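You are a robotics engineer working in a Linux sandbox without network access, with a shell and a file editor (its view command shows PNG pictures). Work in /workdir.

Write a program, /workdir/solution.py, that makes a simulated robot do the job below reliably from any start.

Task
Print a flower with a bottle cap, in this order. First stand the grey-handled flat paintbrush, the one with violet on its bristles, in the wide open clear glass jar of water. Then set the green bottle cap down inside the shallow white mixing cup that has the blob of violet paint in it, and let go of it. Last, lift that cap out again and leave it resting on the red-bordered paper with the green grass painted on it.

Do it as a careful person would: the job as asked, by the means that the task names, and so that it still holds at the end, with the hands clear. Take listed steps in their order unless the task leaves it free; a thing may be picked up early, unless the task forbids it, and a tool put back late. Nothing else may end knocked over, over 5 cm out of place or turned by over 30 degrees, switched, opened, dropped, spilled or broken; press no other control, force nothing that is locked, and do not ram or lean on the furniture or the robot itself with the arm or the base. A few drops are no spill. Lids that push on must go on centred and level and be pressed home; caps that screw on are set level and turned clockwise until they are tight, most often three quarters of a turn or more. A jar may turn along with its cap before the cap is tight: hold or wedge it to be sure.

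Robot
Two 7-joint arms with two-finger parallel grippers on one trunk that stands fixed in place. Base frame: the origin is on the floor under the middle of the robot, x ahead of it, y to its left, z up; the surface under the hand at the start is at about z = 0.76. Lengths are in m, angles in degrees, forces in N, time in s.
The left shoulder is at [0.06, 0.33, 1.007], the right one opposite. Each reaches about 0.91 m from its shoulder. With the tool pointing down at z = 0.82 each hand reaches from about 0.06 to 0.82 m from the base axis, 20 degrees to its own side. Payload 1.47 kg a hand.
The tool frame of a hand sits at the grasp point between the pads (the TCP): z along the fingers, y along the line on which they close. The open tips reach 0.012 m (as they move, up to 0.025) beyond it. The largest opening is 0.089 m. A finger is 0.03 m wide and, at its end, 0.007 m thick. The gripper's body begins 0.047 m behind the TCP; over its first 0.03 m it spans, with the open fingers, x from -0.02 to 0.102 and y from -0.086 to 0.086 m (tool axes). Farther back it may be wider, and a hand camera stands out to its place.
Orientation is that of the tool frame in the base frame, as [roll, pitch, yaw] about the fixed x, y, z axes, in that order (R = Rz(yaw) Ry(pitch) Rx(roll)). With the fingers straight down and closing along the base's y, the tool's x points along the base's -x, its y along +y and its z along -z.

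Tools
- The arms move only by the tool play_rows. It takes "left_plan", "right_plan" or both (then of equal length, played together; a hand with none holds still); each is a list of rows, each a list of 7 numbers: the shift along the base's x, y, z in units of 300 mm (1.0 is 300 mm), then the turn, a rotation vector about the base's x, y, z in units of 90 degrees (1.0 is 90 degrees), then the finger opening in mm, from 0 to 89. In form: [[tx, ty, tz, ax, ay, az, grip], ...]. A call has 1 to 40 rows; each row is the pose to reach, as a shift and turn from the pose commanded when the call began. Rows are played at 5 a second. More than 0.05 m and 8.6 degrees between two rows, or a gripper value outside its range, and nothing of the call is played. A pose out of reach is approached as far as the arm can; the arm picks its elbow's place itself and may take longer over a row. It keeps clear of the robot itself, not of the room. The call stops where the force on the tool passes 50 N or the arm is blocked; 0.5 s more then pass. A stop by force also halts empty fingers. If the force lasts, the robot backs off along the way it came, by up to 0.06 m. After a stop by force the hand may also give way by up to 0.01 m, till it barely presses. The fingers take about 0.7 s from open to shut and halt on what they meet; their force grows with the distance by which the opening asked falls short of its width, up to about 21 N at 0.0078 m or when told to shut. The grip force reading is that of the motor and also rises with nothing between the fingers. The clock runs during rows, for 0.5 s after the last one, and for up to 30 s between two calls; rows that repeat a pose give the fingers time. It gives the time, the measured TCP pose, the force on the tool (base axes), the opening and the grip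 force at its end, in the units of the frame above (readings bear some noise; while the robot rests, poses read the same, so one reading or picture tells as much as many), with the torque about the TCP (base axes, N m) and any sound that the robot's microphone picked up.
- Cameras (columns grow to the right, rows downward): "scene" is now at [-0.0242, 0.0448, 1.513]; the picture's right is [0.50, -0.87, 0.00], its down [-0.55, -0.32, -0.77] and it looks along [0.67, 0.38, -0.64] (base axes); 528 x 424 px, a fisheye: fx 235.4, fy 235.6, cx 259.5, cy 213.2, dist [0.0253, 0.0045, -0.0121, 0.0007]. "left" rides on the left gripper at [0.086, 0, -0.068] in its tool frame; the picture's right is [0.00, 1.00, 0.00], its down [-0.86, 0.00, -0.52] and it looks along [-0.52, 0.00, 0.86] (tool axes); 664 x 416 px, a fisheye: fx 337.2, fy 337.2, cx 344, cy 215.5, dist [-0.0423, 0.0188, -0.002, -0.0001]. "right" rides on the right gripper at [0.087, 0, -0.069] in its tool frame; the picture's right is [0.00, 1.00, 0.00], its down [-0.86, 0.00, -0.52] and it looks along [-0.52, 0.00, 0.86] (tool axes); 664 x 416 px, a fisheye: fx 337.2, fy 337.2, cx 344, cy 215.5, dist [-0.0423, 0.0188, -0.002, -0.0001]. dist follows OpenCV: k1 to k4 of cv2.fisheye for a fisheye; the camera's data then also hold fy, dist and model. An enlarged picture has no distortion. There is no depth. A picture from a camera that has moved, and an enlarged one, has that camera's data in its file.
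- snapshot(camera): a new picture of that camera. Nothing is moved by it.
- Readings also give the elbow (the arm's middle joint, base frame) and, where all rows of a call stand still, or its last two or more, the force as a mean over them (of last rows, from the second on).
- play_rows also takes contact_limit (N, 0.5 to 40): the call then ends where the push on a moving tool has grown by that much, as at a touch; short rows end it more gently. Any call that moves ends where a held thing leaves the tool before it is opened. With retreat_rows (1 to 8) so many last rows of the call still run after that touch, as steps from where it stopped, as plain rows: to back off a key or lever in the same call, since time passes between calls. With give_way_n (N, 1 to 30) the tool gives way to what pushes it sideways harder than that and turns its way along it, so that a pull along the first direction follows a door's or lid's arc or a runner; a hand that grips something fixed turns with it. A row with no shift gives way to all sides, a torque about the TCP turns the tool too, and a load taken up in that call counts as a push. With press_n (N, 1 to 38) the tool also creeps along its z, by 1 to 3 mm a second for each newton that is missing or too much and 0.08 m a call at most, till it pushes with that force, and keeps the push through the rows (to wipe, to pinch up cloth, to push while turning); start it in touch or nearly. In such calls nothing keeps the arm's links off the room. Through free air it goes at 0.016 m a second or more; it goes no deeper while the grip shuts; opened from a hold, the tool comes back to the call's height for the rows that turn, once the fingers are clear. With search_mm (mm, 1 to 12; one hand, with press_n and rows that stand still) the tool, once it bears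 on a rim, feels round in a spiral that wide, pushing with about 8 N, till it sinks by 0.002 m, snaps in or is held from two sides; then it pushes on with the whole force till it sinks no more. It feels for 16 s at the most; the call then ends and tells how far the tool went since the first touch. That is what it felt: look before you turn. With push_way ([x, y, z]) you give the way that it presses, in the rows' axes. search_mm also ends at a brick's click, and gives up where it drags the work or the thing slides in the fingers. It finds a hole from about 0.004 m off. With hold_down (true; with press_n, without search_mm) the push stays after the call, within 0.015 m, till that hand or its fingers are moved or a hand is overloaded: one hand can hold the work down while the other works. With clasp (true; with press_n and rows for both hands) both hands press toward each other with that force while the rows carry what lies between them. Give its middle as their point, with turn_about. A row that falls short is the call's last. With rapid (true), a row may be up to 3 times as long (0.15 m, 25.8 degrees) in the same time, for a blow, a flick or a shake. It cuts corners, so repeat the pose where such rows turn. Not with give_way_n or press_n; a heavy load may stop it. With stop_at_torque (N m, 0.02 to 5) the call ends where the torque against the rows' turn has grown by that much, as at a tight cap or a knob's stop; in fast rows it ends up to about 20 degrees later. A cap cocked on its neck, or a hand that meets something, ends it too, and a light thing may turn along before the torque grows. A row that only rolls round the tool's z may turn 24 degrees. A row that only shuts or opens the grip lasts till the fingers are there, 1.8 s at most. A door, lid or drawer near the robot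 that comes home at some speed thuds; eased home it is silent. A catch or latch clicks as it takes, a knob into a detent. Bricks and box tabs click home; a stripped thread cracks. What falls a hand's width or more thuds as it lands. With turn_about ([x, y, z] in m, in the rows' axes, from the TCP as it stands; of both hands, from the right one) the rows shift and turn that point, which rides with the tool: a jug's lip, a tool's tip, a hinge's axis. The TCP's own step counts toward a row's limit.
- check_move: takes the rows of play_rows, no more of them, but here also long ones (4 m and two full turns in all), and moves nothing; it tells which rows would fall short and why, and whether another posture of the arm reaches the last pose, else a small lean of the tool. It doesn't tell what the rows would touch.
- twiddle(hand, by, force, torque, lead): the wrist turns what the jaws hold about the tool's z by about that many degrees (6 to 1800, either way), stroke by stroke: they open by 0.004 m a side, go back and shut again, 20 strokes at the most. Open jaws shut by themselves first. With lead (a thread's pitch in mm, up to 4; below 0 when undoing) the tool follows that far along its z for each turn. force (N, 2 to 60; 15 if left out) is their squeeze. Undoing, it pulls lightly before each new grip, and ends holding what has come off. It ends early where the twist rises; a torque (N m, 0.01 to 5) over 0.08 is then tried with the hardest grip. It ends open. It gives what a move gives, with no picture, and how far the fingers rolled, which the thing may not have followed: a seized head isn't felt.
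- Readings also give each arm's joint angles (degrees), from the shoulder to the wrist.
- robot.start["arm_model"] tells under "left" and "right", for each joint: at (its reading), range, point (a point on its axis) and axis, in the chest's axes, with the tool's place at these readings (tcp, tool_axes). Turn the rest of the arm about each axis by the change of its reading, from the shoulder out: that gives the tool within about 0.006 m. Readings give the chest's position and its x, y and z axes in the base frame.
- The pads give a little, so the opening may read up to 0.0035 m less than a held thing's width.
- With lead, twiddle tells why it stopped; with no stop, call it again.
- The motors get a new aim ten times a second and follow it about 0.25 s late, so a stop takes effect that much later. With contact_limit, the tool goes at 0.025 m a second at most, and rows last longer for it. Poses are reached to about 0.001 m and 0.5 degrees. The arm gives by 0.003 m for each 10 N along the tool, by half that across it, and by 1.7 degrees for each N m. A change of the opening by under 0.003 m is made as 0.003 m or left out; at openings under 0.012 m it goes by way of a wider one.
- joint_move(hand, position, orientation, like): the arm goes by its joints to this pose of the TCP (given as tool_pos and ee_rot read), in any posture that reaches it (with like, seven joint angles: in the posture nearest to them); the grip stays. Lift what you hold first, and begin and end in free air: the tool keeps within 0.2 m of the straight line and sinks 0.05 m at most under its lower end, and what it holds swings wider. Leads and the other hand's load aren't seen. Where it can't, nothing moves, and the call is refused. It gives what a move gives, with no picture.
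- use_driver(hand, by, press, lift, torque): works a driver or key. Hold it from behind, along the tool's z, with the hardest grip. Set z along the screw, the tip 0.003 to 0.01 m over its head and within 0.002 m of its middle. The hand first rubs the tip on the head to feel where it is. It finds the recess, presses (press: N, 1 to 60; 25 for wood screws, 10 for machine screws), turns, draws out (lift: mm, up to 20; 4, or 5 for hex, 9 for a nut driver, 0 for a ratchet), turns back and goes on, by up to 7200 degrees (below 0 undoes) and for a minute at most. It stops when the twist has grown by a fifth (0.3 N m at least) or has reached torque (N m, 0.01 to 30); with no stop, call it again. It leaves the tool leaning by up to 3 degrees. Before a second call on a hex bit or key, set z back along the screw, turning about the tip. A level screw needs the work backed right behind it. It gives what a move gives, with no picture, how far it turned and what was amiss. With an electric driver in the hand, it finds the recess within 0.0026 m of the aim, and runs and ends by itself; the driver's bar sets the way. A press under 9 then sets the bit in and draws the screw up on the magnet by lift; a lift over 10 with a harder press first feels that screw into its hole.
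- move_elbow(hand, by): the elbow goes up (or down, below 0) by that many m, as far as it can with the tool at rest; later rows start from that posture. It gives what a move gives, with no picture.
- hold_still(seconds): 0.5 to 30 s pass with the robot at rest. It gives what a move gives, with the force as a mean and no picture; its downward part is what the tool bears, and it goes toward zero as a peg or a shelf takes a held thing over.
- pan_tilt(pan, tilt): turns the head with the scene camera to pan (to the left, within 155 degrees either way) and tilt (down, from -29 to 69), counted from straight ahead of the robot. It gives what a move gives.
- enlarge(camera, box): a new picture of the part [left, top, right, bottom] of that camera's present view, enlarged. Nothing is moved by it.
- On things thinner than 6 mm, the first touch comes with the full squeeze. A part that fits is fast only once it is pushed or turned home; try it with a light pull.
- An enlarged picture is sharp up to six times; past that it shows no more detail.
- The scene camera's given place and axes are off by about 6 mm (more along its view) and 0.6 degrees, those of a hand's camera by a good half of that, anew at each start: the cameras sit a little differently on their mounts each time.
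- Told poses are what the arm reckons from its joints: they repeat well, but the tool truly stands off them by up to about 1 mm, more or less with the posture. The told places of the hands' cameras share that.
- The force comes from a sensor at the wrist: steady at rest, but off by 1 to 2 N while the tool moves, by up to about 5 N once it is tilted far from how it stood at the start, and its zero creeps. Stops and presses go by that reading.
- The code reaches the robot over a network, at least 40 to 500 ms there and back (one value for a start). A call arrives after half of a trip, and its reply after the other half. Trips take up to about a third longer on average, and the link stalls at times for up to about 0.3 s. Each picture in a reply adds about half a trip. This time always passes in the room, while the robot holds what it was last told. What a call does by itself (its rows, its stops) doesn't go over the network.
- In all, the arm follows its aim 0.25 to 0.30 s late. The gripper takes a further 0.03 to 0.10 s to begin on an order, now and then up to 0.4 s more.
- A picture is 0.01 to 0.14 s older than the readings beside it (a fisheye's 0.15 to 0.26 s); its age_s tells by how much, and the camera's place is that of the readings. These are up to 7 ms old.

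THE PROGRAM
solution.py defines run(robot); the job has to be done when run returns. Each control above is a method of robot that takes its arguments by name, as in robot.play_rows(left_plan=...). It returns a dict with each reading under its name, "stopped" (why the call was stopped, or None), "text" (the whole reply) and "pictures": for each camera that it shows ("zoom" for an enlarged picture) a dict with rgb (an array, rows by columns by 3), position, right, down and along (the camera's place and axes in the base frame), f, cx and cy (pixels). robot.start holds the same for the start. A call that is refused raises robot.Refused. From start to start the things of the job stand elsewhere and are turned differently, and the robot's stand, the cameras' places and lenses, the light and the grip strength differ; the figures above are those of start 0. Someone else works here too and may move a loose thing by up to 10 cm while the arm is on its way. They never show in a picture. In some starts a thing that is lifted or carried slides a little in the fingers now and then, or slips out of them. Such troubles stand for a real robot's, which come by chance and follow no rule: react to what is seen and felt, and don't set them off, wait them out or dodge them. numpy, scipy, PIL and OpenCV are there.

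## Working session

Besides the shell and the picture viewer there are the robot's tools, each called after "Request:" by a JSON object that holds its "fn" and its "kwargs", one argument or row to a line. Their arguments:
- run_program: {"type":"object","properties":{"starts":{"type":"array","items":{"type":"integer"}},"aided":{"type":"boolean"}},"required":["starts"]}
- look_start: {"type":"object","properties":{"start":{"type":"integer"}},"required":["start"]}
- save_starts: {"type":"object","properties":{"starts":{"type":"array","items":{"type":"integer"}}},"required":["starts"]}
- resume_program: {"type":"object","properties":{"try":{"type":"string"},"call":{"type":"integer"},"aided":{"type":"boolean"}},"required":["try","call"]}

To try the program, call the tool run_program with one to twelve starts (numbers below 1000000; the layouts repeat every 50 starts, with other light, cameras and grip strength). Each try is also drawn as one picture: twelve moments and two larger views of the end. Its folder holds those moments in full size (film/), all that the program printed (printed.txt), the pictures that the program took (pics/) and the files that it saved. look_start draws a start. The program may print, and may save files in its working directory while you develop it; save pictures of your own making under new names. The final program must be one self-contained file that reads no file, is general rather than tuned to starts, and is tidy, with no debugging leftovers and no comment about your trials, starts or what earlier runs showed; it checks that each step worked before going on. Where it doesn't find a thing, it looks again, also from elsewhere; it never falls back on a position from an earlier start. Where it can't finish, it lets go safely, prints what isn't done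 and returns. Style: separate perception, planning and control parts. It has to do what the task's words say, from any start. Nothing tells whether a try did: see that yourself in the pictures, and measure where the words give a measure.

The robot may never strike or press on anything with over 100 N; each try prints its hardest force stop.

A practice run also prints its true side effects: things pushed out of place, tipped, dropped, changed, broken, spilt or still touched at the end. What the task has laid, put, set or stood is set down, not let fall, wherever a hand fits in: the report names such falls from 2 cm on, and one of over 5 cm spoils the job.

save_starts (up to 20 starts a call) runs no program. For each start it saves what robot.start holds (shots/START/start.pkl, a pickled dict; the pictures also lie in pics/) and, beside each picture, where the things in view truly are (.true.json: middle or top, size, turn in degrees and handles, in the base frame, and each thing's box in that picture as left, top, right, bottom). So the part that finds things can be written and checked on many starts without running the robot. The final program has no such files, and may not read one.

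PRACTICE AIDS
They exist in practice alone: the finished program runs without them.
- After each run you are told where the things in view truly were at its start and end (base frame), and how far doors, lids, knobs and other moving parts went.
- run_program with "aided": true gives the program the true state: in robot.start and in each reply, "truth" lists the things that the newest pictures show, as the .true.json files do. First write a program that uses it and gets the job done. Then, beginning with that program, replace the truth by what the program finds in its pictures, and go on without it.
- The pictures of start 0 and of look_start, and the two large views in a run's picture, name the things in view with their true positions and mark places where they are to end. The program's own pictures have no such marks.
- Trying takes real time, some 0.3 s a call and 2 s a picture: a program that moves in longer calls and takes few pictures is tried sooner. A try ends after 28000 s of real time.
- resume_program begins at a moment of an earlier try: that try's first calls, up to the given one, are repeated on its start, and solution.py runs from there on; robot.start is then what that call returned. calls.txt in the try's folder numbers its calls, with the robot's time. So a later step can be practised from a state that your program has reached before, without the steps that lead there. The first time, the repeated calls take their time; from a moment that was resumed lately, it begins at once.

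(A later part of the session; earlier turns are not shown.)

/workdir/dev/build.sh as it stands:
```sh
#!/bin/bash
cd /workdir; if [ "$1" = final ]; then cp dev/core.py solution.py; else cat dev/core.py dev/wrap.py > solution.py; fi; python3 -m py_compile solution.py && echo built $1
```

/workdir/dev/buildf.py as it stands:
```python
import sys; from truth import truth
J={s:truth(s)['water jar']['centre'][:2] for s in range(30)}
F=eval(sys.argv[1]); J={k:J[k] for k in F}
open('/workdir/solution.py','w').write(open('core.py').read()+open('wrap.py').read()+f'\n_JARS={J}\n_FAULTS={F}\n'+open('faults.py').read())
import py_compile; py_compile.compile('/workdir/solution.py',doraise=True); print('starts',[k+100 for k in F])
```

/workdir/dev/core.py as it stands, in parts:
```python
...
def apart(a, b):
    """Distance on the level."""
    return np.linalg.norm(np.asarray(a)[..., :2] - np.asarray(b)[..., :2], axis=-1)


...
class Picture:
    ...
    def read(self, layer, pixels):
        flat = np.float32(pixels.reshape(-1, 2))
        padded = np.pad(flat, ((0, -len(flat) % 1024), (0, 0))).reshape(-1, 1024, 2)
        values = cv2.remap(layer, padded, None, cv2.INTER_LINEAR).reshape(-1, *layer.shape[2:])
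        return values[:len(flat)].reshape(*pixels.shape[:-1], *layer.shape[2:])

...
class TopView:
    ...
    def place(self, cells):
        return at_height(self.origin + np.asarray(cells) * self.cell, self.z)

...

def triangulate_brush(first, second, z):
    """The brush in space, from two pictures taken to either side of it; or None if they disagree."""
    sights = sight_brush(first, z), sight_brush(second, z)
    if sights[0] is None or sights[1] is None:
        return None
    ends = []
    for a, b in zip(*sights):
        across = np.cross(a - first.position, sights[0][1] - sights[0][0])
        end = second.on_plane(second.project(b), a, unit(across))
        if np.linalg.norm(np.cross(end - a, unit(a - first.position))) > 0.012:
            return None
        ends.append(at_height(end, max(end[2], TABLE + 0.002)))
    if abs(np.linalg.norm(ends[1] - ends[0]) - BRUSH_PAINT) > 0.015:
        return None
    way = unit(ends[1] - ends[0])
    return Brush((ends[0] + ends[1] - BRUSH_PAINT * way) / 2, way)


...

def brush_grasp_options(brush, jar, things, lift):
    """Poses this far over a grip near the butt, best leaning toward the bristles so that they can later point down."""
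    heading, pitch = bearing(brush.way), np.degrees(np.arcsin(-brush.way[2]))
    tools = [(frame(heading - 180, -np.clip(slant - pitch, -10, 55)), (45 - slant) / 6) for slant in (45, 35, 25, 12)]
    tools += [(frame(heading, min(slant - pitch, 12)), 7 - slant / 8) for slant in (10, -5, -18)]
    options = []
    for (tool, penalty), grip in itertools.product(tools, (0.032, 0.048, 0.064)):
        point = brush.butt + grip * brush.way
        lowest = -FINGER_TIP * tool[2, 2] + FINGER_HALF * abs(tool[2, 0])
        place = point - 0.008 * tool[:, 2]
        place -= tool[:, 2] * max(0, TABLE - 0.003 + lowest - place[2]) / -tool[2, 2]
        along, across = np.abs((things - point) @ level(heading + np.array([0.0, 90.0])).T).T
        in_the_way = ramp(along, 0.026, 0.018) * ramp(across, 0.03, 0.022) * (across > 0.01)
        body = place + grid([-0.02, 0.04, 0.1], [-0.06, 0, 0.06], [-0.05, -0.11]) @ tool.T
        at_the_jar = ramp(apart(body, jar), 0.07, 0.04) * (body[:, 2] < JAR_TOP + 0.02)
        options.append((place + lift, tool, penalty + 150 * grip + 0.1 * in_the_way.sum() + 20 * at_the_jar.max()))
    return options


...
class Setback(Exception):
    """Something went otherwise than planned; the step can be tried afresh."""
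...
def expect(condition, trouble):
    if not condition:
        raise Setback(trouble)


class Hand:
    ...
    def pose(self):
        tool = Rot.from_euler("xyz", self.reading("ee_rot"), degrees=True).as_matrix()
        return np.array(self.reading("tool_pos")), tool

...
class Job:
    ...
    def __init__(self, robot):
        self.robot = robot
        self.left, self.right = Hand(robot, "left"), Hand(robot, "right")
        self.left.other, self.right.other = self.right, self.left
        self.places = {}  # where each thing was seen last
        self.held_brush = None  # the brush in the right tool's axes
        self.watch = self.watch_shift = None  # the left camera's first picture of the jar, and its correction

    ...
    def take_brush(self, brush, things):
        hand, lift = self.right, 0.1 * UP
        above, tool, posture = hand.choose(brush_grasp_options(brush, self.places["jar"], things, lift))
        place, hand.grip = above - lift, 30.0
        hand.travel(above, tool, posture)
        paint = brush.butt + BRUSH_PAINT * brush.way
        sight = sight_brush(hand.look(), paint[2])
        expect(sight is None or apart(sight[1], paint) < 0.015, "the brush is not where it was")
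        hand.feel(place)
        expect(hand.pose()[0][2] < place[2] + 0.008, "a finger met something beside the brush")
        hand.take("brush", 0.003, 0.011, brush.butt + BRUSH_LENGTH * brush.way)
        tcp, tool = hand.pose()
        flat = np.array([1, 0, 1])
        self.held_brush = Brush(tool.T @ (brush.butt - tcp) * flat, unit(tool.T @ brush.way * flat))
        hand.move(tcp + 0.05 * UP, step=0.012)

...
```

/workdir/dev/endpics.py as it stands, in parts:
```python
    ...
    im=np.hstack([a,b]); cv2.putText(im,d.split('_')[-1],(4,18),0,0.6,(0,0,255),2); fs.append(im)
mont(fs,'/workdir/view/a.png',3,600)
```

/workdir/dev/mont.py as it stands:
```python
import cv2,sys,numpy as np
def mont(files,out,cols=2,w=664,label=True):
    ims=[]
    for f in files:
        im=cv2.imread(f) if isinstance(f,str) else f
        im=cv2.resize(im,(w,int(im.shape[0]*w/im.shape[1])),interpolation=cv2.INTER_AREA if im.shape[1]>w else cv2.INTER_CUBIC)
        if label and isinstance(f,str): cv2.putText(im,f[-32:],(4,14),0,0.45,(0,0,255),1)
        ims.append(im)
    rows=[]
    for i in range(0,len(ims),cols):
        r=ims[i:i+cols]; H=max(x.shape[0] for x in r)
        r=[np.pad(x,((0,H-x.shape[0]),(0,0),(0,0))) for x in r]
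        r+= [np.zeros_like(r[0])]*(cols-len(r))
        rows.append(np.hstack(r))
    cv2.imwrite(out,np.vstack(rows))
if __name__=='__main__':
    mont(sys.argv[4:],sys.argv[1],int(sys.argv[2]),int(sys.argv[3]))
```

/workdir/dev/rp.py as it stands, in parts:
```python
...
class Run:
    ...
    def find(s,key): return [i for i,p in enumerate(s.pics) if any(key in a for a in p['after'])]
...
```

Request:
{"fn": "run_program", "kwargs": {
  "starts": [100,101,108,119,111],
  "aided": true
}}

```text
start 100: the program ran to its end; ended at 184 s after 118 calls; force stops 0; side effects: none; picture: runs/023_start100/film.png
truly, at the start (base frame, m): wide flat paintbrush middle [0.563, -0.021, 0.794], turned 66.0 degrees; water jar middle [0.804, -0.168, 0.804], turned 31.0 degrees; bottle cap middle [0.449, 0.388, 0.766], turned -7.0 degrees; mixing cup middle [0.583, 0.013, 0.775], turned -90.0 degrees; grass painting middle [0.611, 0.099, 0.76], its own corners [[0.537, 0.203, 0.76], [0.54, -0.008, 0.76], [0.688, -0.005, 0.76], [0.687, 0.205, 0.76]], 100% lying open
truly, at the end (base frame, m): wide flat paintbrush middle [0.822, -0.175, 0.844], turned 158.0 degrees; water jar middle [0.804, -0.168, 0.804], turned 31.0 degrees; bottle cap middle [0.639, 0.158, 0.767], turned -32.0 degrees; mixing cup middle [0.598, 0.019, 0.775], turned -110.0 degrees; grass painting middle [0.611, 0.099, 0.76], its own corners [[0.537, 0.202, 0.76], [0.54, -0.008, 0.76], [0.688, -0.005, 0.76], [0.687, 0.205, 0.76]], 100% lying open; sponge middle [0.58, -0.46, 0.776]; blank drawing sheet middle [0.595, 0.485, 0.76], its own corners [[0.514, 0.584, 0.76], [0.529, 0.375, 0.76], [0.676, 0.385, 0.76], [0.662, 0.595, 0.76]], 100% lying open; fine liner brush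 middle [0.62, -0.34, 0.77], turned 0.0 degrees; round paintbrush middle [0.622, -0.3, 0.771], turned 0.0 degrees; paint jar lid middle [0.64, 0.315, 0.765], turned -70.0 degrees; pen drawer middle [0.454, 0.48, 0.656], slid to 0.0 (shut 0.0, open 0.32)
truly, parts that move: pen drawer slides from 0 (shut) to 320 (open) mm: 0 at the start, 0 to 0 on the way, 0 at the end; spare paint drawer slides from 0 (shut) to 320 (open) mm: 0 at the start, 0 to 0 on the way, 0 at the end
Setback: the brush has slipped out of the fingers.
Done: stand the brush in the water jar
Done: set the cap down in the mixing cup
Done: leave the cap on the grass paper

start 101: the program ran to its end; ended at 259 s after 150 calls; force stops 0; side effects: brush flat was dropped, not set down; picture: runs/023_start101/film.png
truly, at the start (base frame, m): wide flat paintbrush middle [0.513, -0.021, 0.794], turned 66.0 degrees; water jar middle [0.757, -0.345, 0.804], turned -149.0 degrees; bottle cap middle [0.391, 0.46, 0.766], turned -170.0 degrees; mixing cup middle [0.533, 0.013, 0.775], turned -90.0 degrees; grass painting middle [0.561, 0.099, 0.76], its own corners [[0.487, 0.203, 0.76], [0.49, -0.008, 0.76], [0.638, -0.005, 0.76], [0.637, 0.205, 0.76]], 100% lying open; paint jar lid middle [0.59, 0.315, 0.765], turned -70.0 degrees; violet paint jar middle [0.555, 0.083, 0.779], turned -98.0 degrees; paint jar lid middle [0.665, 0.285, 0.794], turned -80.0 degrees; white paint jar middle [0.665, 0.285, 0.779], turned -80.0 degrees; spare mixing cup middle [0.56, -0.205, 0.775], turned -50.0 degrees; blank drawing sheet middle [0.545, 0.485, 0.76], its own corners [[0.464, 0.584, 0.76], [0.479, 0.375, 0.76], [0.626, 0.385, 0.76], [0.612, 0.595, 0.76]], 100% lying open
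truly, at the end (base frame, m): wide flat paintbrush middle [0.628, -0.211, 0.764], turned 72.0 degrees; water jar middle [0.757, -0.345, 0.804], turned -149.0 degrees; bottle cap middle [0.391, 0.46, 0.766], turned -170.0 degrees; mixing cup middle [0.532, 0.013, 0.775], turned -89.0 degrees; grass painting middle [0.561, 0.099, 0.76], its own corners [[0.487, 0.203, 0.76], [0.49, -0.008, 0.76], [0.638, -0.005, 0.76], [0.637, 0.205, 0.76]], 100% lying open; sponge middle [0.53, -0.46, 0.776]; blank drawing sheet middle [0.545, 0.485, 0.76], its own corners [[0.464, 0.584, 0.76], [0.479, 0.375, 0.76], [0.626, 0.385, 0.76], [0.612, 0.595, 0.76]], 100% lying open; fine liner brush middle [0.569, -0.344, 0.77], turned -2.0 degrees; round paintbrush middle [0.568, -0.316, 0.776], turned -10.0 degrees; paint jar lid middle [0.59, 0.315, 0.765], turned -70.0 degrees; brush rest middle [0.623, -0.325, 0.77], turned -89.0 degrees; spare mixing cup middle [0.552, -0.203, 0.775], turned -48.0 degrees; paint jar lid middle [0.665, 0.285, 0.794], turned -80.0 degrees
Setback: the brush has slipped out of the fingers.
Setback: a finger met something beside the brush.
Setback: a finger met something beside the brush.
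Setback: a finger met something beside the brush.
Setback: a finger met something beside the brush.
Setback: a finger met something beside the brush.
Not done: stand the brush in the water jar
Not done: set the cap down in the mixing cup
Not done: leave the cap on the grass paper

start 108: the program ran to its end; ended at 209 s after 141 calls; force stops 0; side effects: none; picture: runs/023_start108/film.png
truly, at the start (base frame, m): wide flat paintbrush middle [0.563, -0.021, 0.794], turned 66.0 degrees; water jar middle [0.804, -0.154, 0.804], turned -151.0 degrees; bottle cap middle [0.429, 0.117, 0.766], turned 29.0 degrees; mixing cup middle [0.583, 0.013, 0.775], turned -90.0 degrees; grass painting middle [0.611, 0.1, 0.76], its own corners [[0.537, 0.203, 0.76], [0.54, -0.008, 0.76], [0.688, -0.004, 0.76], [0.687, 0.205, 0.76]], 100% lying open; violet paint jar middle [0.605, 0.083, 0.779], turned -98.0 degrees; paint jar lid middle [0.64, 0.315, 0.765], turned -70.0 degrees; paint jar lid middle [0.715, 0.285, 0.794], turned -80.0 degrees; spare mixing cup middle [0.61, -0.205, 0.775], turned -50.0 degrees; white paint jar middle [0.715, 0.285, 0.779], turned -80.0 degrees
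truly, at the end (base frame, m): wide flat paintbrush middle [0.816, -0.139, 0.846], turned -137.0 degrees; water jar middle [0.804, -0.154, 0.804], turned -151.0 degrees; bottle cap middle [0.636, 0.156, 0.767], turned 62.0 degrees; mixing cup middle [0.583, 0.014, 0.775], turned -90.0 degrees; grass painting middle [0.612, 0.101, 0.76], its own corners [[0.539, 0.205, 0.76], [0.541, -0.006, 0.76], [0.688, -0.003, 0.76], [0.688, 0.206, 0.76]], 100% lying open; sponge middle [0.58, -0.46, 0.776]; blank drawing sheet middle [0.595, 0.485, 0.76], its own corners [[0.514, 0.585, 0.76], [0.529, 0.375, 0.76], [0.676, 0.385, 0.76], [0.661, 0.595, 0.76]], 100% lying open; fine liner brush middle [0.621, -0.34, 0.77], turned 0.0 degrees; round paintbrush middle [0.622, -0.3, 0.771], turned 0.0 degrees; paint jar lid middle [0.64, 0.315, 0.765], turned -70.0 degrees; pen drawer middle [0.454, 0.48, 0.656], slid to 0.0 (shut 0.0, open 0.32)
truly, parts that move: pen drawer slides from 0 (shut) to 320 (open) mm: 0 at the start, 0 to 0 on the way, 0 at the end; spare paint drawer slides from 0 (shut) to 320 (open) mm: 0 at the start, 0 to 0 on the way, 0 at the end
Setback: the brush has slipped out of the fingers.
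Setback: the fingers did not close on the brush.
Done: stand the brush in the water jar
Done: set the cap down in the mixing cup
Done: leave the cap on the grass paper

start 119: the program ran to its end; ended at 150 s after 91 calls; force stops 0; side effects: none; picture: runs/023_start119/film.png
truly, at the start (base frame, m): wide flat paintbrush middle [0.563, -0.071, 0.794], turned 66.0 degrees; water jar middle [0.714, -0.142, 0.804], turned -87.0 degrees; bottle cap middle [0.33, 0.231, 0.766], turned 140.0 degrees; mixing cup middle [0.583, -0.037, 0.775], turned -90.0 degrees; grass painting middle [0.611, 0.049, 0.76], its own corners [[0.537, 0.153, 0.76], [0.54, -0.058, 0.76], [0.688, -0.055, 0.76], [0.687, 0.155, 0.76]], 100% lying open; spare mixing cup middle [0.61, -0.255, 0.775], turned -50.0 degrees; violet paint jar middle [0.605, 0.033, 0.779], turned -98.0 degrees; round paintbrush middle [0.622, -0.35, 0.771], turned 0.0 degrees; fine liner brush middle [0.62, -0.39, 0.77], turned 0.0 degrees; brush rest middle [0.675, -0.37, 0.77], turned -90.0 degrees
truly, at the end (base frame, m): wide flat paintbrush middle [0.695, -0.14, 0.845], turned -1.0 degrees; water jar middle [0.714, -0.142, 0.804], turned -87.0 degrees; bottle cap middle [0.637, 0.107, 0.767], turned 149.0 degrees; mixing cup middle [0.582, -0.039, 0.775], turned -90.0 degrees; grass painting middle [0.611, 0.048, 0.76], its own corners [[0.538, 0.152, 0.76], [0.539, -0.059, 0.76], [0.687, -0.057, 0.76], [0.688, 0.153, 0.76]], 100% lying open; sponge middle [0.58, -0.51, 0.776]; blank drawing sheet middle [0.595, 0.435, 0.76], its own corners [[0.514, 0.534, 0.76], [0.529, 0.325, 0.76], [0.676, 0.335, 0.76], [0.662, 0.545, 0.76]], 100% lying open; fine liner brush middle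 [0.62, -0.39, 0.77], turned 0.0 degrees; round paintbrush middle [0.622, -0.35, 0.771], turned 0.0 degrees; spare mixing cup middle [0.61, -0.255, 0.775], turned -50.0 degrees; pen drawer middle [0.454, 0.43, 0.656], slid to 0.0 (shut 0.0, open 0.32); spare paint drawer middle [0.453, -0.33, 0.656], slid to 0.0 (shut 0.0, open 0.32); brush rest middle [0.675, -0.37, 0.77], turned -90.0 degrees; paint jar lid middle [0.64, 0.265, 0.765], turned -70.0 degrees
truly, parts that move: pen drawer slides from 0 (shut) to 320 (open) mm: 0 at the start, 0 to 0 on the way, 0 at the end; spare paint drawer slides from 0 (shut) to 320 (open) mm: 0 at the start, 0 to 0 on the way, 0 at the end
Done: stand the brush in the water jar
Done: set the cap down in the mixing cup
Done: leave the cap on the grass paper

start 111: the program ran to its end; ended at 162 s after 107 calls; force stops 0; side effects: none; picture: runs/023_start111/film.png
truly, at the start (base frame, m): wide flat paintbrush middle [0.613, -0.021, 0.794], turned 66.0 degrees; water jar middle [0.832, -0.274, 0.804], turned 6.0 degrees; bottle cap middle [0.512, 0.296, 0.766], turned 58.0 degrees; mixing cup middle [0.633, 0.013, 0.775], turned -90.0 degrees; grass painting middle [0.661, 0.099, 0.76], its own corners [[0.587, 0.203, 0.76], [0.59, -0.008, 0.76], [0.738, -0.005, 0.76], [0.737, 0.205, 0.76]], 100% lying open; violet paint jar middle [0.655, 0.083, 0.779], turned -98.0 degrees; paint jar lid middle [0.69, 0.315, 0.765], turned -70.0 degrees
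truly, at the end (base frame, m): wide flat paintbrush middle [0.846, -0.287, 0.845], turned 142.0 degrees; water jar middle [0.832, -0.274, 0.804], turned 6.0 degrees; bottle cap middle [0.683, 0.158, 0.767], turned 117.0 degrees; mixing cup middle [0.635, 0.016, 0.775], turned -89.0 degrees; grass painting middle [0.661, 0.1, 0.76], its own corners [[0.588, 0.203, 0.76], [0.591, -0.008, 0.76], [0.738, -0.004, 0.76], [0.737, 0.205, 0.76]], 100% lying open; sponge middle [0.63, -0.46, 0.776]; blank drawing sheet middle [0.645, 0.485, 0.76], its own corners [[0.564, 0.584, 0.76], [0.579, 0.375, 0.76], [0.726, 0.385, 0.76], [0.712, 0.595, 0.76]], 100% lying open; fine liner brush middle [0.67, -0.34, 0.77], turned 0.0 degrees
truly, parts that move: spare paint drawer slides from 0 (shut) to 320 (open) mm: 0 at the start, 0 to 0 on the way, 0 at the end; pen drawer slides from 0 (shut) to 320 (open) mm: 0 at the start, 0 to 0 on the way, 0 at the end
Done: stand the brush in the water jar
Setback: the cap has slipped out of the fingers.
Done: set the cap down in the mixing cup
Done: leave the cap on the grass paper
```

```bash
cd /workdir/runs/023_start101 && grep -n "##" log.txt; awk '/## drop/{f=1} f' log.txt | grep -E "triang|\* wide|!!|stopped|contact|touch" | cut -c1-230 | head -40; cd /workdir/dev; python3 - <<'E'
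from rp import *
from mont import mont
r=Run('/workdir/runs/023_start101'); fs=[]
for i in r.find('triangulate_brush')[1:3]:
    for j in (i-1,i+1):
        im=cv2.imread(r.pics[j]['file']); h=450; fs.append(cv2.resize(im,(h,h)) if im.shape[1]<1.3*im.shape[0] else cv2.resize(im[:,124:540],(h,h)))
mont(fs,'/workdir/view/a.png',4,450)
E
```

```text
21:   ## layout 1 ('slip', 0.4)
49:   ## drop
      * wide flat paintbrush [0.628, -0.211, 0.764] 72.0 180
   !! the brush has slipped out of the fingers
      > triangulate_brush [[0.5992, -0.2969, 0.7642], [0.3097, 0.9508, -0.0035]] 0.4s
52 87.8 play_ r [0.6082, -0.2713, 0.8052] [-180, -45, 72] q [-6, 28, -1, 115, 65, 50, -129] F [0.0, 0.7, -0.2] o 0.03 stopped in row 23 (right hand): the force on the tool changed by as much as was asked; the commanded pose now  
   !! a finger met something beside the brush
      > triangulate_brush [[0.5985, -0.297, 0.7662], [0.3091, 0.951, -0.0037]] 0.4s
76 127.6 play_ r [0.6078, -0.2692, 0.8011] [-180, -45, 72] q [-7, 28, 0, 115, 66, 49, -130] F [-0.1, 0.6, 0.3] o 0.0296 stopped in row 24 (right hand): the force on the tool changed by as much as was asked; the commanded pose now 
   !! a finger met something beside the brush
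      > triangulate_brush [[0.5981, -0.2974, 0.7665], [0.3089, 0.9511, 0.0027]] 0.4s
100 171.8 play_ r [0.6067, -0.2686, 0.7987] [180, -45, 72] q [-7, 29, 0, 115, 66, 49, -131] F [0.1, 0.5, 0.4] o 0.0304 stopped in row 24 (right hand): the force on the tool changed by as much as was asked; the commanded pose now  
   !! a finger met something beside the brush
      > triangulate_brush [[0.5983, -0.2975, 0.7657], [0.3091, 0.951, -0.0017]] 0.4s
124 212.4 play_ r [0.6073, -0.2702, 0.7999] [180, -45, 72] q [-6, 29, -1, 115, 66, 49, -130] F [0.0, 0.5, 0.2] o 0.0304 stopped in row 24 (right hand): the force on the tool changed by as much as was asked; the commanded pose now 
   !! a finger met something beside the brush
      > triangulate_brush [[0.5988, -0.2971, 0.7638], [0.3095, 0.9509, -0.0025]] 0.4s
148 253.5 play_ r [0.6075, -0.2706, 0.7999] [180, -45, 72] q [-6, 29, -1, 115, 66, 50, -130] F [0.0, 0.2, 0.2] o 0.03 stopped in row 23 (right hand): the force on the tool changed by as much as was asked; the commanded pose now  
   !! a finger met something beside the brush
```

View /workdir/view/a.png

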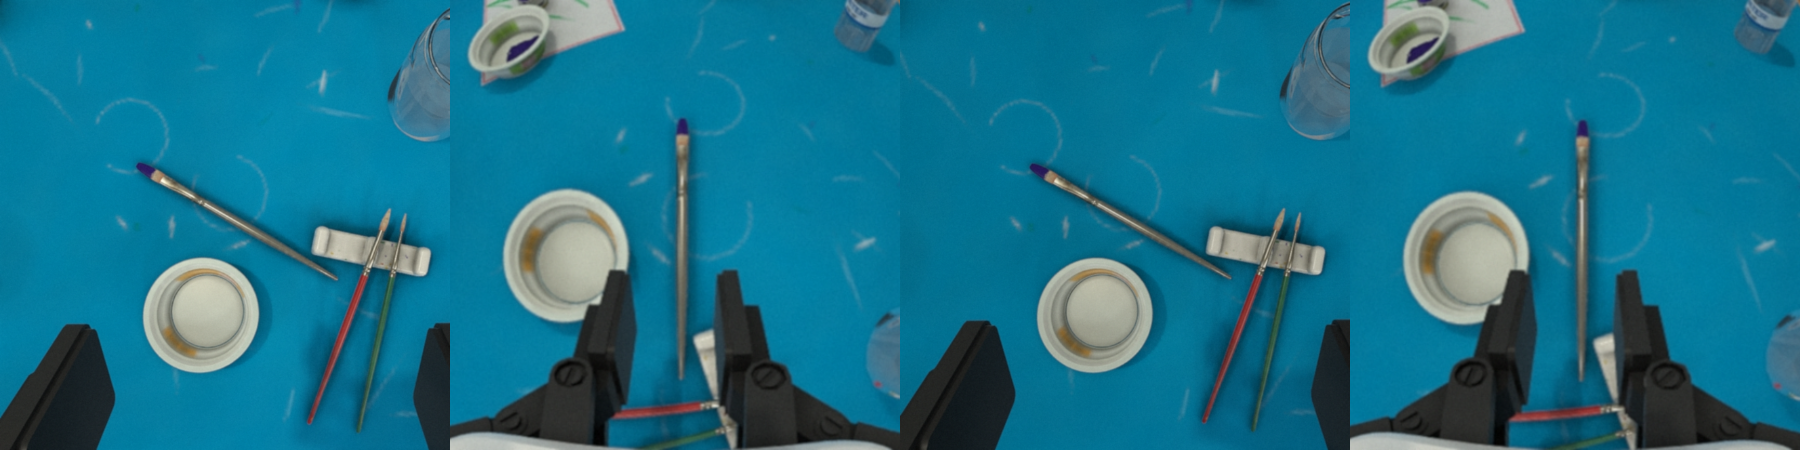

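```bash
cd /workdir/dev && python3 - <<'E'
s=open('core.py').read()
def rep(a,b):
    global s
    assert s.count(a)==1,a
    s=s.replace(a,b)
rep('def brush_grasp_options(brush, jar, things, lift):','def brush_grasp_options(brush, jar, things, blocked, lift):')
rep('''        options.append((place + lift, tool, penalty + 150 * grip + 0.1 * in_the_way.sum() + 20 * at_the_jar.max()))
''','''        barred = any(apart(place, at) < 0.025 and tool[:, 2] @ way > 0.9 for at, way in blocked)
        penalty += 150 * grip + 0.1 * in_the_way.sum() + 20 * at_the_jar.max() + 20 * barred
        options.append((place + lift, tool, penalty))
''')
rep('''        self.watch = self.watch_shift''','''        self.blocked = []  # places and ways of the fingers at which they met something beside the brush
        self.watch = self.watch_shift''')
rep('self.places["jar"], things, lift))','self.places["jar"], things, self.blocked, lift))')
rep('''        expect(hand.pose()[0][2] < place[2] + 0.008, "a finger met something beside the brush")
''','''        if hand.pose()[0][2] > place[2] + 0.008:
            self.blocked.append((place, tool[:, 2]))
            raise Setback("a finger met something beside the brush")
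''')
open('core.py','w').write(s)
E
awk 'length>120' core.py | wc -l; python3 buildf.py "{1:('slip',0.4),2:('slip',0.75),6:('slip',0.45),27:('slip',0.5)}"
```

```text
0
starts [101, 102, 106, 127]
```

Request:
{"fn": "run_program", "kwargs": {
  "starts": [101,102,106,127],
  "aided": true
}}

```text
start 101: the program ran to its end; ended at 282 s after 175 calls; force stops 0; side effects: none; picture: runs/024_start101/film.png
truly, at the start (base frame, m): wide flat paintbrush middle [0.513, -0.021, 0.794], turned 66.0 degrees; water jar middle [0.757, -0.345, 0.804], turned -149.0 degrees; bottle cap middle [0.391, 0.46, 0.766], turned -170.0 degrees; mixing cup middle [0.533, 0.013, 0.775], turned -90.0 degrees; grass painting middle [0.561, 0.099, 0.76], its own corners [[0.487, 0.203, 0.76], [0.49, -0.008, 0.76], [0.638, -0.005, 0.76], [0.637, 0.205, 0.76]], 100% lying open; paint jar lid middle [0.59, 0.315, 0.765], turned -70.0 degrees; violet paint jar middle [0.555, 0.083, 0.779], turned -98.0 degrees; paint jar lid middle [0.665, 0.285, 0.794], turned -80.0 degrees; white paint jar middle [0.665, 0.285, 0.779], turned -80.0 degrees; spare mixing cup middle [0.56, -0.205, 0.775], turned -50.0 degrees; blank drawing sheet middle [0.545, 0.485, 0.76], its own corners [[0.464, 0.584, 0.76], [0.479, 0.375, 0.76], [0.626, 0.385, 0.76], [0.612, 0.595, 0.76]], 100% lying open
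truly, at the end (base frame, m): wide flat paintbrush middle [0.611, -0.241, 0.772], turned 74.0 degrees; water jar middle [0.757, -0.345, 0.804], turned -149.0 degrees; bottle cap middle [0.391, 0.46, 0.766], turned -170.0 degrees; mixing cup middle [0.532, 0.013, 0.775], turned -89.0 degrees; grass painting middle [0.561, 0.099, 0.76], its own corners [[0.487, 0.203, 0.76], [0.49, -0.008, 0.76], [0.638, -0.005, 0.76], [0.637, 0.205, 0.76]], 100% lying open; sponge middle [0.53, -0.46, 0.776]; blank drawing sheet middle [0.545, 0.485, 0.76], its own corners [[0.464, 0.584, 0.76], [0.479, 0.375, 0.76], [0.626, 0.385, 0.76], [0.612, 0.595, 0.76]], 100% lying open; fine liner brush middle [0.57, -0.341, 0.77], turned 0.0 degrees; round paintbrush middle [0.571, -0.3, 0.77], turned 0.0 degrees; paint jar lid middle [0.59, 0.315, 0.765], turned -70.0 degrees; brush rest middle [0.625, -0.321, 0.77], turned -90.0 degrees; spare mixing cup middle [0.559, -0.205, 0.775], turned -50.0 degrees; paint jar lid middle [0.665, 0.285, 0.794], turned -80.0 degrees
Setback: the brush has slipped out of the fingers.
Setback: a finger met something beside the brush.
Setback: a finger met something beside the brush.
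Setback: a finger met something beside the brush.
Setback: a finger met something beside the brush.
Setback: a finger met something beside the brush.
Not done: stand the brush in the water jar
Not done: set the cap down in the mixing cup
Not done: leave the cap on the grass paper

start 102: the program ran to its end; ended at 200 s after 115 calls; force stops 0; side effects: none; picture: runs/024_start102/film.png
truly, at the start (base frame, m): wide flat paintbrush middle [0.563, -0.071, 0.794], turned 65.0 degrees; water jar middle [0.758, -0.116, 0.804], turned -14.0 degrees; bottle cap middle [0.564, 0.176, 0.766], turned -163.0 degrees; mixing cup middle [0.581, -0.037, 0.776], turned -90.0 degrees; grass painting middle [0.611, 0.049, 0.76], its own corners [[0.537, 0.153, 0.76], [0.54, -0.058, 0.76], [0.688, -0.055, 0.76], [0.687, 0.155, 0.76]], 100% lying open; paint jar lid middle [0.64, 0.265, 0.765], turned -70.0 degrees; violet paint jar middle [0.605, 0.033, 0.779], turned -98.0 degrees; paint jar lid middle [0.715, 0.235, 0.794], turned -80.0 degrees; blank drawing sheet middle [0.595, 0.435, 0.76], its own corners [[0.514, 0.534, 0.76], [0.529, 0.325, 0.76], [0.676, 0.335, 0.76], [0.662, 0.545, 0.76]], 100% lying open; white paint jar middle [0.715, 0.235, 0.779], turned -80.0 degrees; spare mixing cup middle [0.61, -0.255, 0.775], turned -50.0 degrees
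truly, at the end (base frame, m): wide flat paintbrush middle [0.773, -0.104, 0.846], turned -129.0 degrees; water jar middle [0.758, -0.116, 0.804], turned -14.0 degrees; bottle cap middle [0.637, 0.107, 0.767], turned -67.0 degrees; mixing cup middle [0.584, -0.035, 0.775], turned -91.0 degrees; grass painting middle [0.612, 0.052, 0.76], its own corners [[0.539, 0.156, 0.76], [0.541, -0.055, 0.76], [0.688, -0.053, 0.76], [0.689, 0.157, 0.76]], 100% lying open; sponge middle [0.58, -0.51, 0.776]; blank drawing sheet middle [0.595, 0.435, 0.76], its own corners [[0.514, 0.534, 0.76], [0.529, 0.325, 0.76], [0.676, 0.335, 0.76], [0.662, 0.545, 0.76]], 100% lying open; fine liner brush middle [0.62, -0.39, 0.77], turned 0.0 degrees; round paintbrush middle [0.622, -0.35, 0.771], turned 0.0 degrees; spare mixing cup middle [0.61, -0.255, 0.775], turned -50.0 degrees; spare paint drawer middle [0.453, -0.33, 0.656], slid to 0.0 (shut 0.0, open 0.32); brush rest middle [0.675, -0.37, 0.77], turned -90.0 degrees
truly, parts that move: spare paint drawer slides from 0 (shut) to 320 (open) mm: 0 at the start, 0 to 0 on the way, 0 at the end
Setback: the brush has slipped out of the fingers.
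Done: stand the brush in the water jar
Done: set the cap down in the mixing cup
Done: leave the cap on the grass paper

start 106: the program ran to its end; ended at 200 s after 123 calls; force stops 0; side effects: none; picture: runs/024_start106/film.png
truly, at the start (base frame, m): wide flat paintbrush middle [0.513, -0.021, 0.794], turned 66.0 degrees; water jar middle [0.757, -0.285, 0.804], turned 151.0 degrees; bottle cap middle [0.438, 0.517, 0.766], turned 155.0 degrees; mixing cup middle [0.533, 0.013, 0.775], turned -90.0 degrees; grass painting middle [0.561, 0.099, 0.76], its own corners [[0.487, 0.203, 0.76], [0.49, -0.008, 0.76], [0.638, -0.005, 0.76], [0.637, 0.205, 0.76]], 100% lying open; spare mixing cup middle [0.56, -0.205, 0.775], turned -50.0 degrees; violet paint jar middle [0.555, 0.083, 0.779], turned -98.0 degrees; round paintbrush middle [0.572, -0.3, 0.771], turned 0.0 degrees; fine liner brush middle [0.57, -0.34, 0.77], turned 0.0 degrees; paint jar lid middle [0.59, 0.315, 0.765], turned -70.0 degrees; paint jar lid middle [0.665, 0.285, 0.794], turned -80.0 degrees
truly, at the end (base frame, m): water jar middle [0.757, -0.285, 0.804], turned 151.0 degrees; bottle cap middle [0.589, 0.157, 0.767], turned 159.0 degrees; mixing cup middle [0.533, 0.013, 0.775], turned -90.0 degrees; grass painting middle [0.561, 0.099, 0.76], its own corners [[0.487, 0.203, 0.76], [0.49, -0.008, 0.76], [0.638, -0.005, 0.76], [0.637, 0.205, 0.76]], 100% lying open; sponge middle [0.53, -0.46, 0.776]; blank drawing sheet middle [0.545, 0.485, 0.76], its own corners [[0.464, 0.584, 0.76], [0.479, 0.375, 0.76], [0.626, 0.385, 0.76], [0.612, 0.595, 0.76]], 100% lying open; fine liner brush middle [0.57, -0.341, 0.77], turned 0.0 degrees; round paintbrush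 middle [0.572, -0.303, 0.77], turned -3.0 degrees; paint jar lid middle [0.59, 0.315, 0.765], turned -70.0 degrees; brush rest middle [0.625, -0.321, 0.77], turned -90.0 degrees; spare mixing cup middle [0.56, -0.205, 0.775], turned -50.0 degrees; paint jar lid middle [0.665, 0.285, 0.794], turned -80.0 degrees
truly, parts that move: desk fan vanes turns from 0 (shut) to 180 (open) degrees: 0 at the start, 0 to 0 on the way, 0 at the end; desk fan speed dial turns from 0 (shut) to 120 (open) degrees: 0 at the start, 0 to 0 on the way, 0 at the end
Setback: the brush has slipped out of the fingers.
Done: stand the brush in the water jar
Done: set the cap down in the mixing cup
Done: leave the cap on the grass paper

start 127: the program ran to its end; ended at 203 s after 121 calls; force stops 0; side effects: none; picture: runs/024_start127/film.png
truly, at the start (base frame, m): wide flat paintbrush middle [0.613, -0.071, 0.794], turned 66.0 degrees; water jar middle [0.867, -0.374, 0.804], turned 1.0 degrees; bottle cap middle [0.514, 0.05, 0.766], turned 25.0 degrees; mixing cup middle [0.633, -0.037, 0.775], turned -90.0 degrees; grass painting middle [0.661, 0.049, 0.76], its own corners [[0.587, 0.153, 0.76], [0.59, -0.058, 0.76], [0.738, -0.055, 0.76], [0.737, 0.155, 0.76]], 100% lying open; spare mixing cup middle [0.66, -0.255, 0.775], turned -50.0 degrees; round paintbrush middle [0.672, -0.35, 0.771], turned 0.0 degrees; fine liner brush middle [0.67, -0.39, 0.77], turned 0.0 degrees; spare paint drawer middle [0.503, -0.33, 0.656], slid to 0.0 (shut 0.0, open 0.32); violet paint jar middle [0.655, 0.033, 0.779], turned -98.0 degrees
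truly, at the end (base frame, m): water jar middle [0.867, -0.374, 0.804], turned 1.0 degrees; bottle cap middle [0.693, 0.104, 0.767], turned 45.0 degrees; mixing cup middle [0.632, -0.038, 0.775], turned -89.0 degrees; grass painting middle [0.66, 0.048, 0.76], its own corners [[0.587, 0.151, 0.76], [0.59, -0.059, 0.76], [0.737, -0.056, 0.76], [0.737, 0.153, 0.76]], 100% lying open; sponge middle [0.63, -0.51, 0.776]; blank drawing sheet middle [0.645, 0.435, 0.76], its own corners [[0.564, 0.534, 0.76], [0.579, 0.325, 0.76], [0.726, 0.335, 0.76], [0.712, 0.545, 0.76]], 100% lying open; fine liner brush middle [0.67, -0.395, 0.77], turned 2.0 degrees; round paintbrush middle [0.672, -0.349, 0.771], turned -1.0 degrees; pen drawer middle [0.504, 0.43, 0.656], slid to 0.0 (shut 0.0, open 0.32)
truly, parts that move: spare paint drawer slides from 0 (shut) to 320 (open) mm: 0 at the start, 0 to 0 on the way, 0 at the end; pen drawer slides from 0 (shut) to 320 (open) mm: 0 at the start, 0 to 0 on the way, 0 at the end
Setback: the brush has slipped out of the fingers.
Done: stand the brush in the water jar
Done: set the cap down in the mixing cup
Done: leave the cap on the grass paper
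```

```bash
cd /workdir/runs/024_start101 && awk '/## drop/{f=1} f' log.txt | grep -E "triang|\* wide|!!|stopped" | cut -c1-150 | head -30; cd /workdir/dev; grep -c "fault injection" ../solution.py; diff core_v4.py core.py | grep -c '^>' ; python3 - <<'E'
from rp import *
from mont import mont
r=Run('/workdir/runs/024_start101'); fs=[]
I=r.find('triangulate_brush')[1:]
for j in [I[0]-1]+[i+1 for i in I]:
    im=cv2.imread(r.pics[j]['file']); h=450; fs.append(cv2.resize(im,(h,h)) if im.shape[1]<1.3*im.shape[0] else cv2.resize(im[:,124:540],(h,h)))
mont(fs,'/workdir/view/a.png',3,450)
E
```

```text
      * wide flat paintbrush [0.612, -0.242, 0.772] 75.0 82
   !! the brush has slipped out of the fingers
      > triangulate_brush [[0.588, -0.3282, 0.7832], [0.2512, 0.9634, -0.0936]] 0.4s
57 95.0 play_ r [0.602, -0.2732, 0.8093] [180, -40, 75] q [-15, 27, 10, 116, 53, 45, -122] F [0.0, 0.3, 0.0] o 0.03 stopped in row 21 (right hand): th
   !! a finger met something beside the brush
      > triangulate_brush [[0.5867, -0.3287, 0.7835], [0.2537, 0.9628, -0.093]] 0.4s
85 140.0 play_ r [0.5932, -0.3033, 0.8037] [180, -40, 75] q [-18, 27, 10, 116, 52, 47, -125] F [-0.1, 0.3, 0.3] o 0.0296 stopped in row 24 (right hand
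      * wide flat paintbrush [0.611, -0.241, 0.772] 74.0 82
   !! a finger met something beside the brush
      > triangulate_brush [[0.5868, -0.3281, 0.7817], [0.2588, 0.9615, -0.0922]] 0.4s
113 181.4 play_ r [0.6034, -0.2678, 0.8074] [180, -7, 75] q [-8, 26, 13, 112, 1, 40, -71] F [-0.6, 0.1, 0.8] o 0.0304 stopped in row 22 (right hand): 
   !! a finger met something beside the brush
      > triangulate_brush [[0.5876, -0.3275, 0.7814], [0.2579, 0.9622, -0.0872]] 0.4s
139 224.0 play_ r [0.5958, -0.2973, 0.8038] [180, -7, 75] q [-9, 24, 11, 115, 4, 39, -77] F [-0.1, -0.1, 0.7] o 0.0304 stopped in row 23 (right hand):
   !! a finger met something beside the brush
      > triangulate_brush [[0.5866, -0.3271, 0.7836], [0.2621, 0.9598, -0.1008]] 0.4s
173 275.9 play_ r [0.6042, -0.2623, 0.8048] [180, -24, -105] q [28, 36, -16, 96, -13, 62, 127] F [0.4, 0.4, 0.3] o 0.03 stopped in row 22 (right hand)
   !! a finger met something beside the brush
1
26
```

View /workdir/view/a.png

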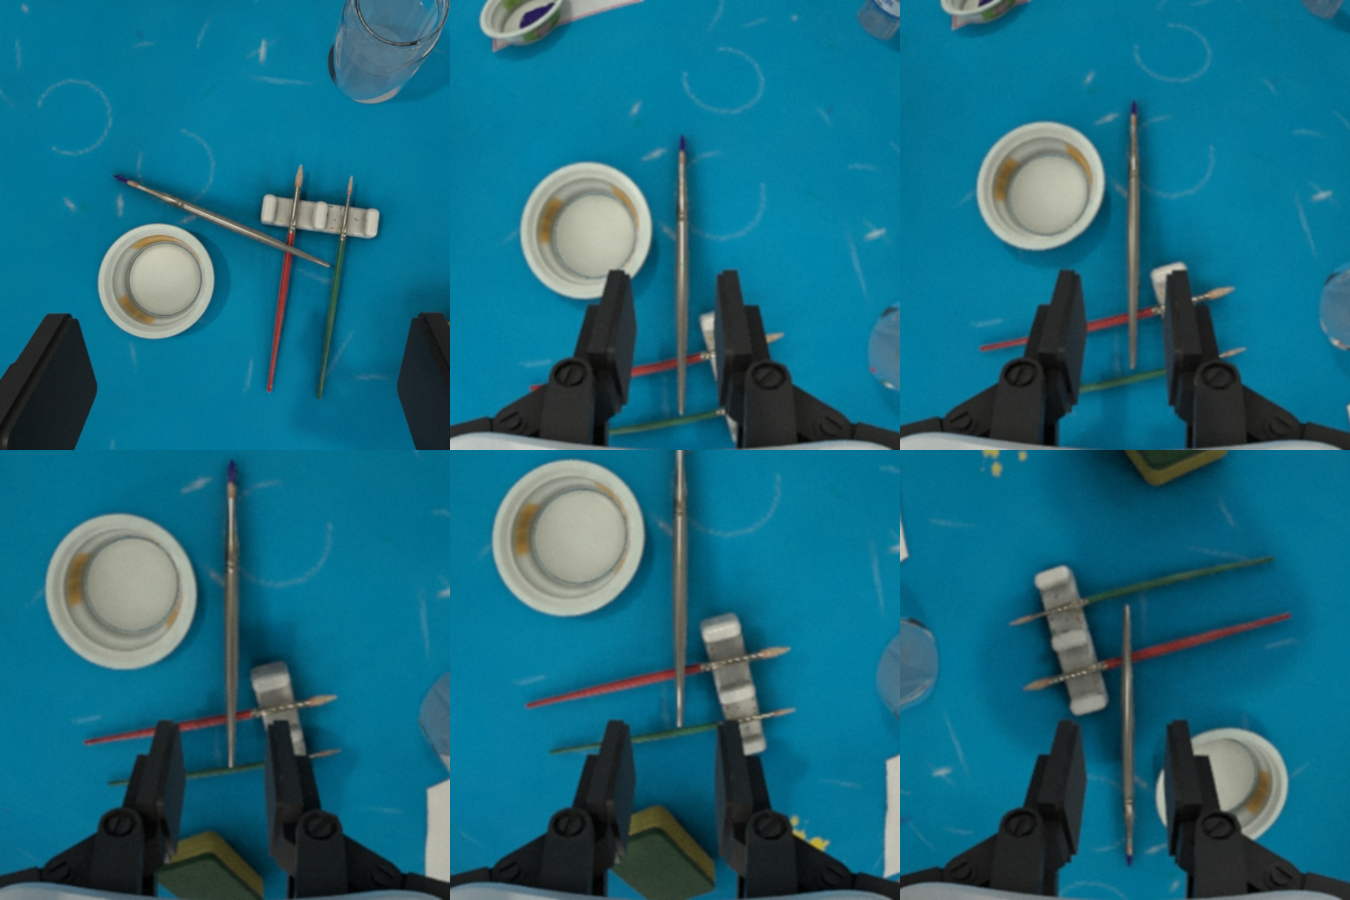

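```bash
cd /workdir/dev && cp core.py core_v5.py && ./build.sh final && cmp core.py ../solution.py && echo same; awk 'length>120' ../solution.py | wc -l; grep -nE "open\(|truth|pickle|json|_FAULTS|_say" ../solution.py; python3 - <<'E'
import ast,re
s=open('/workdir/solution.py').read(); t=ast.parse(s)
print('unused:',[n.name for n in ast.walk(t) if isinstance(n,(ast.FunctionDef,ast.ClassDef)) and len(re.findall(r'\b'+n.name+r'\b',s))<2])
E
ls ../runs | grep -cE "start(250044|813031|467212|90533|374945|686807|129448|941026|558137|703915|36122)$"
```

```text
built final
same
0
unused: []
0
```

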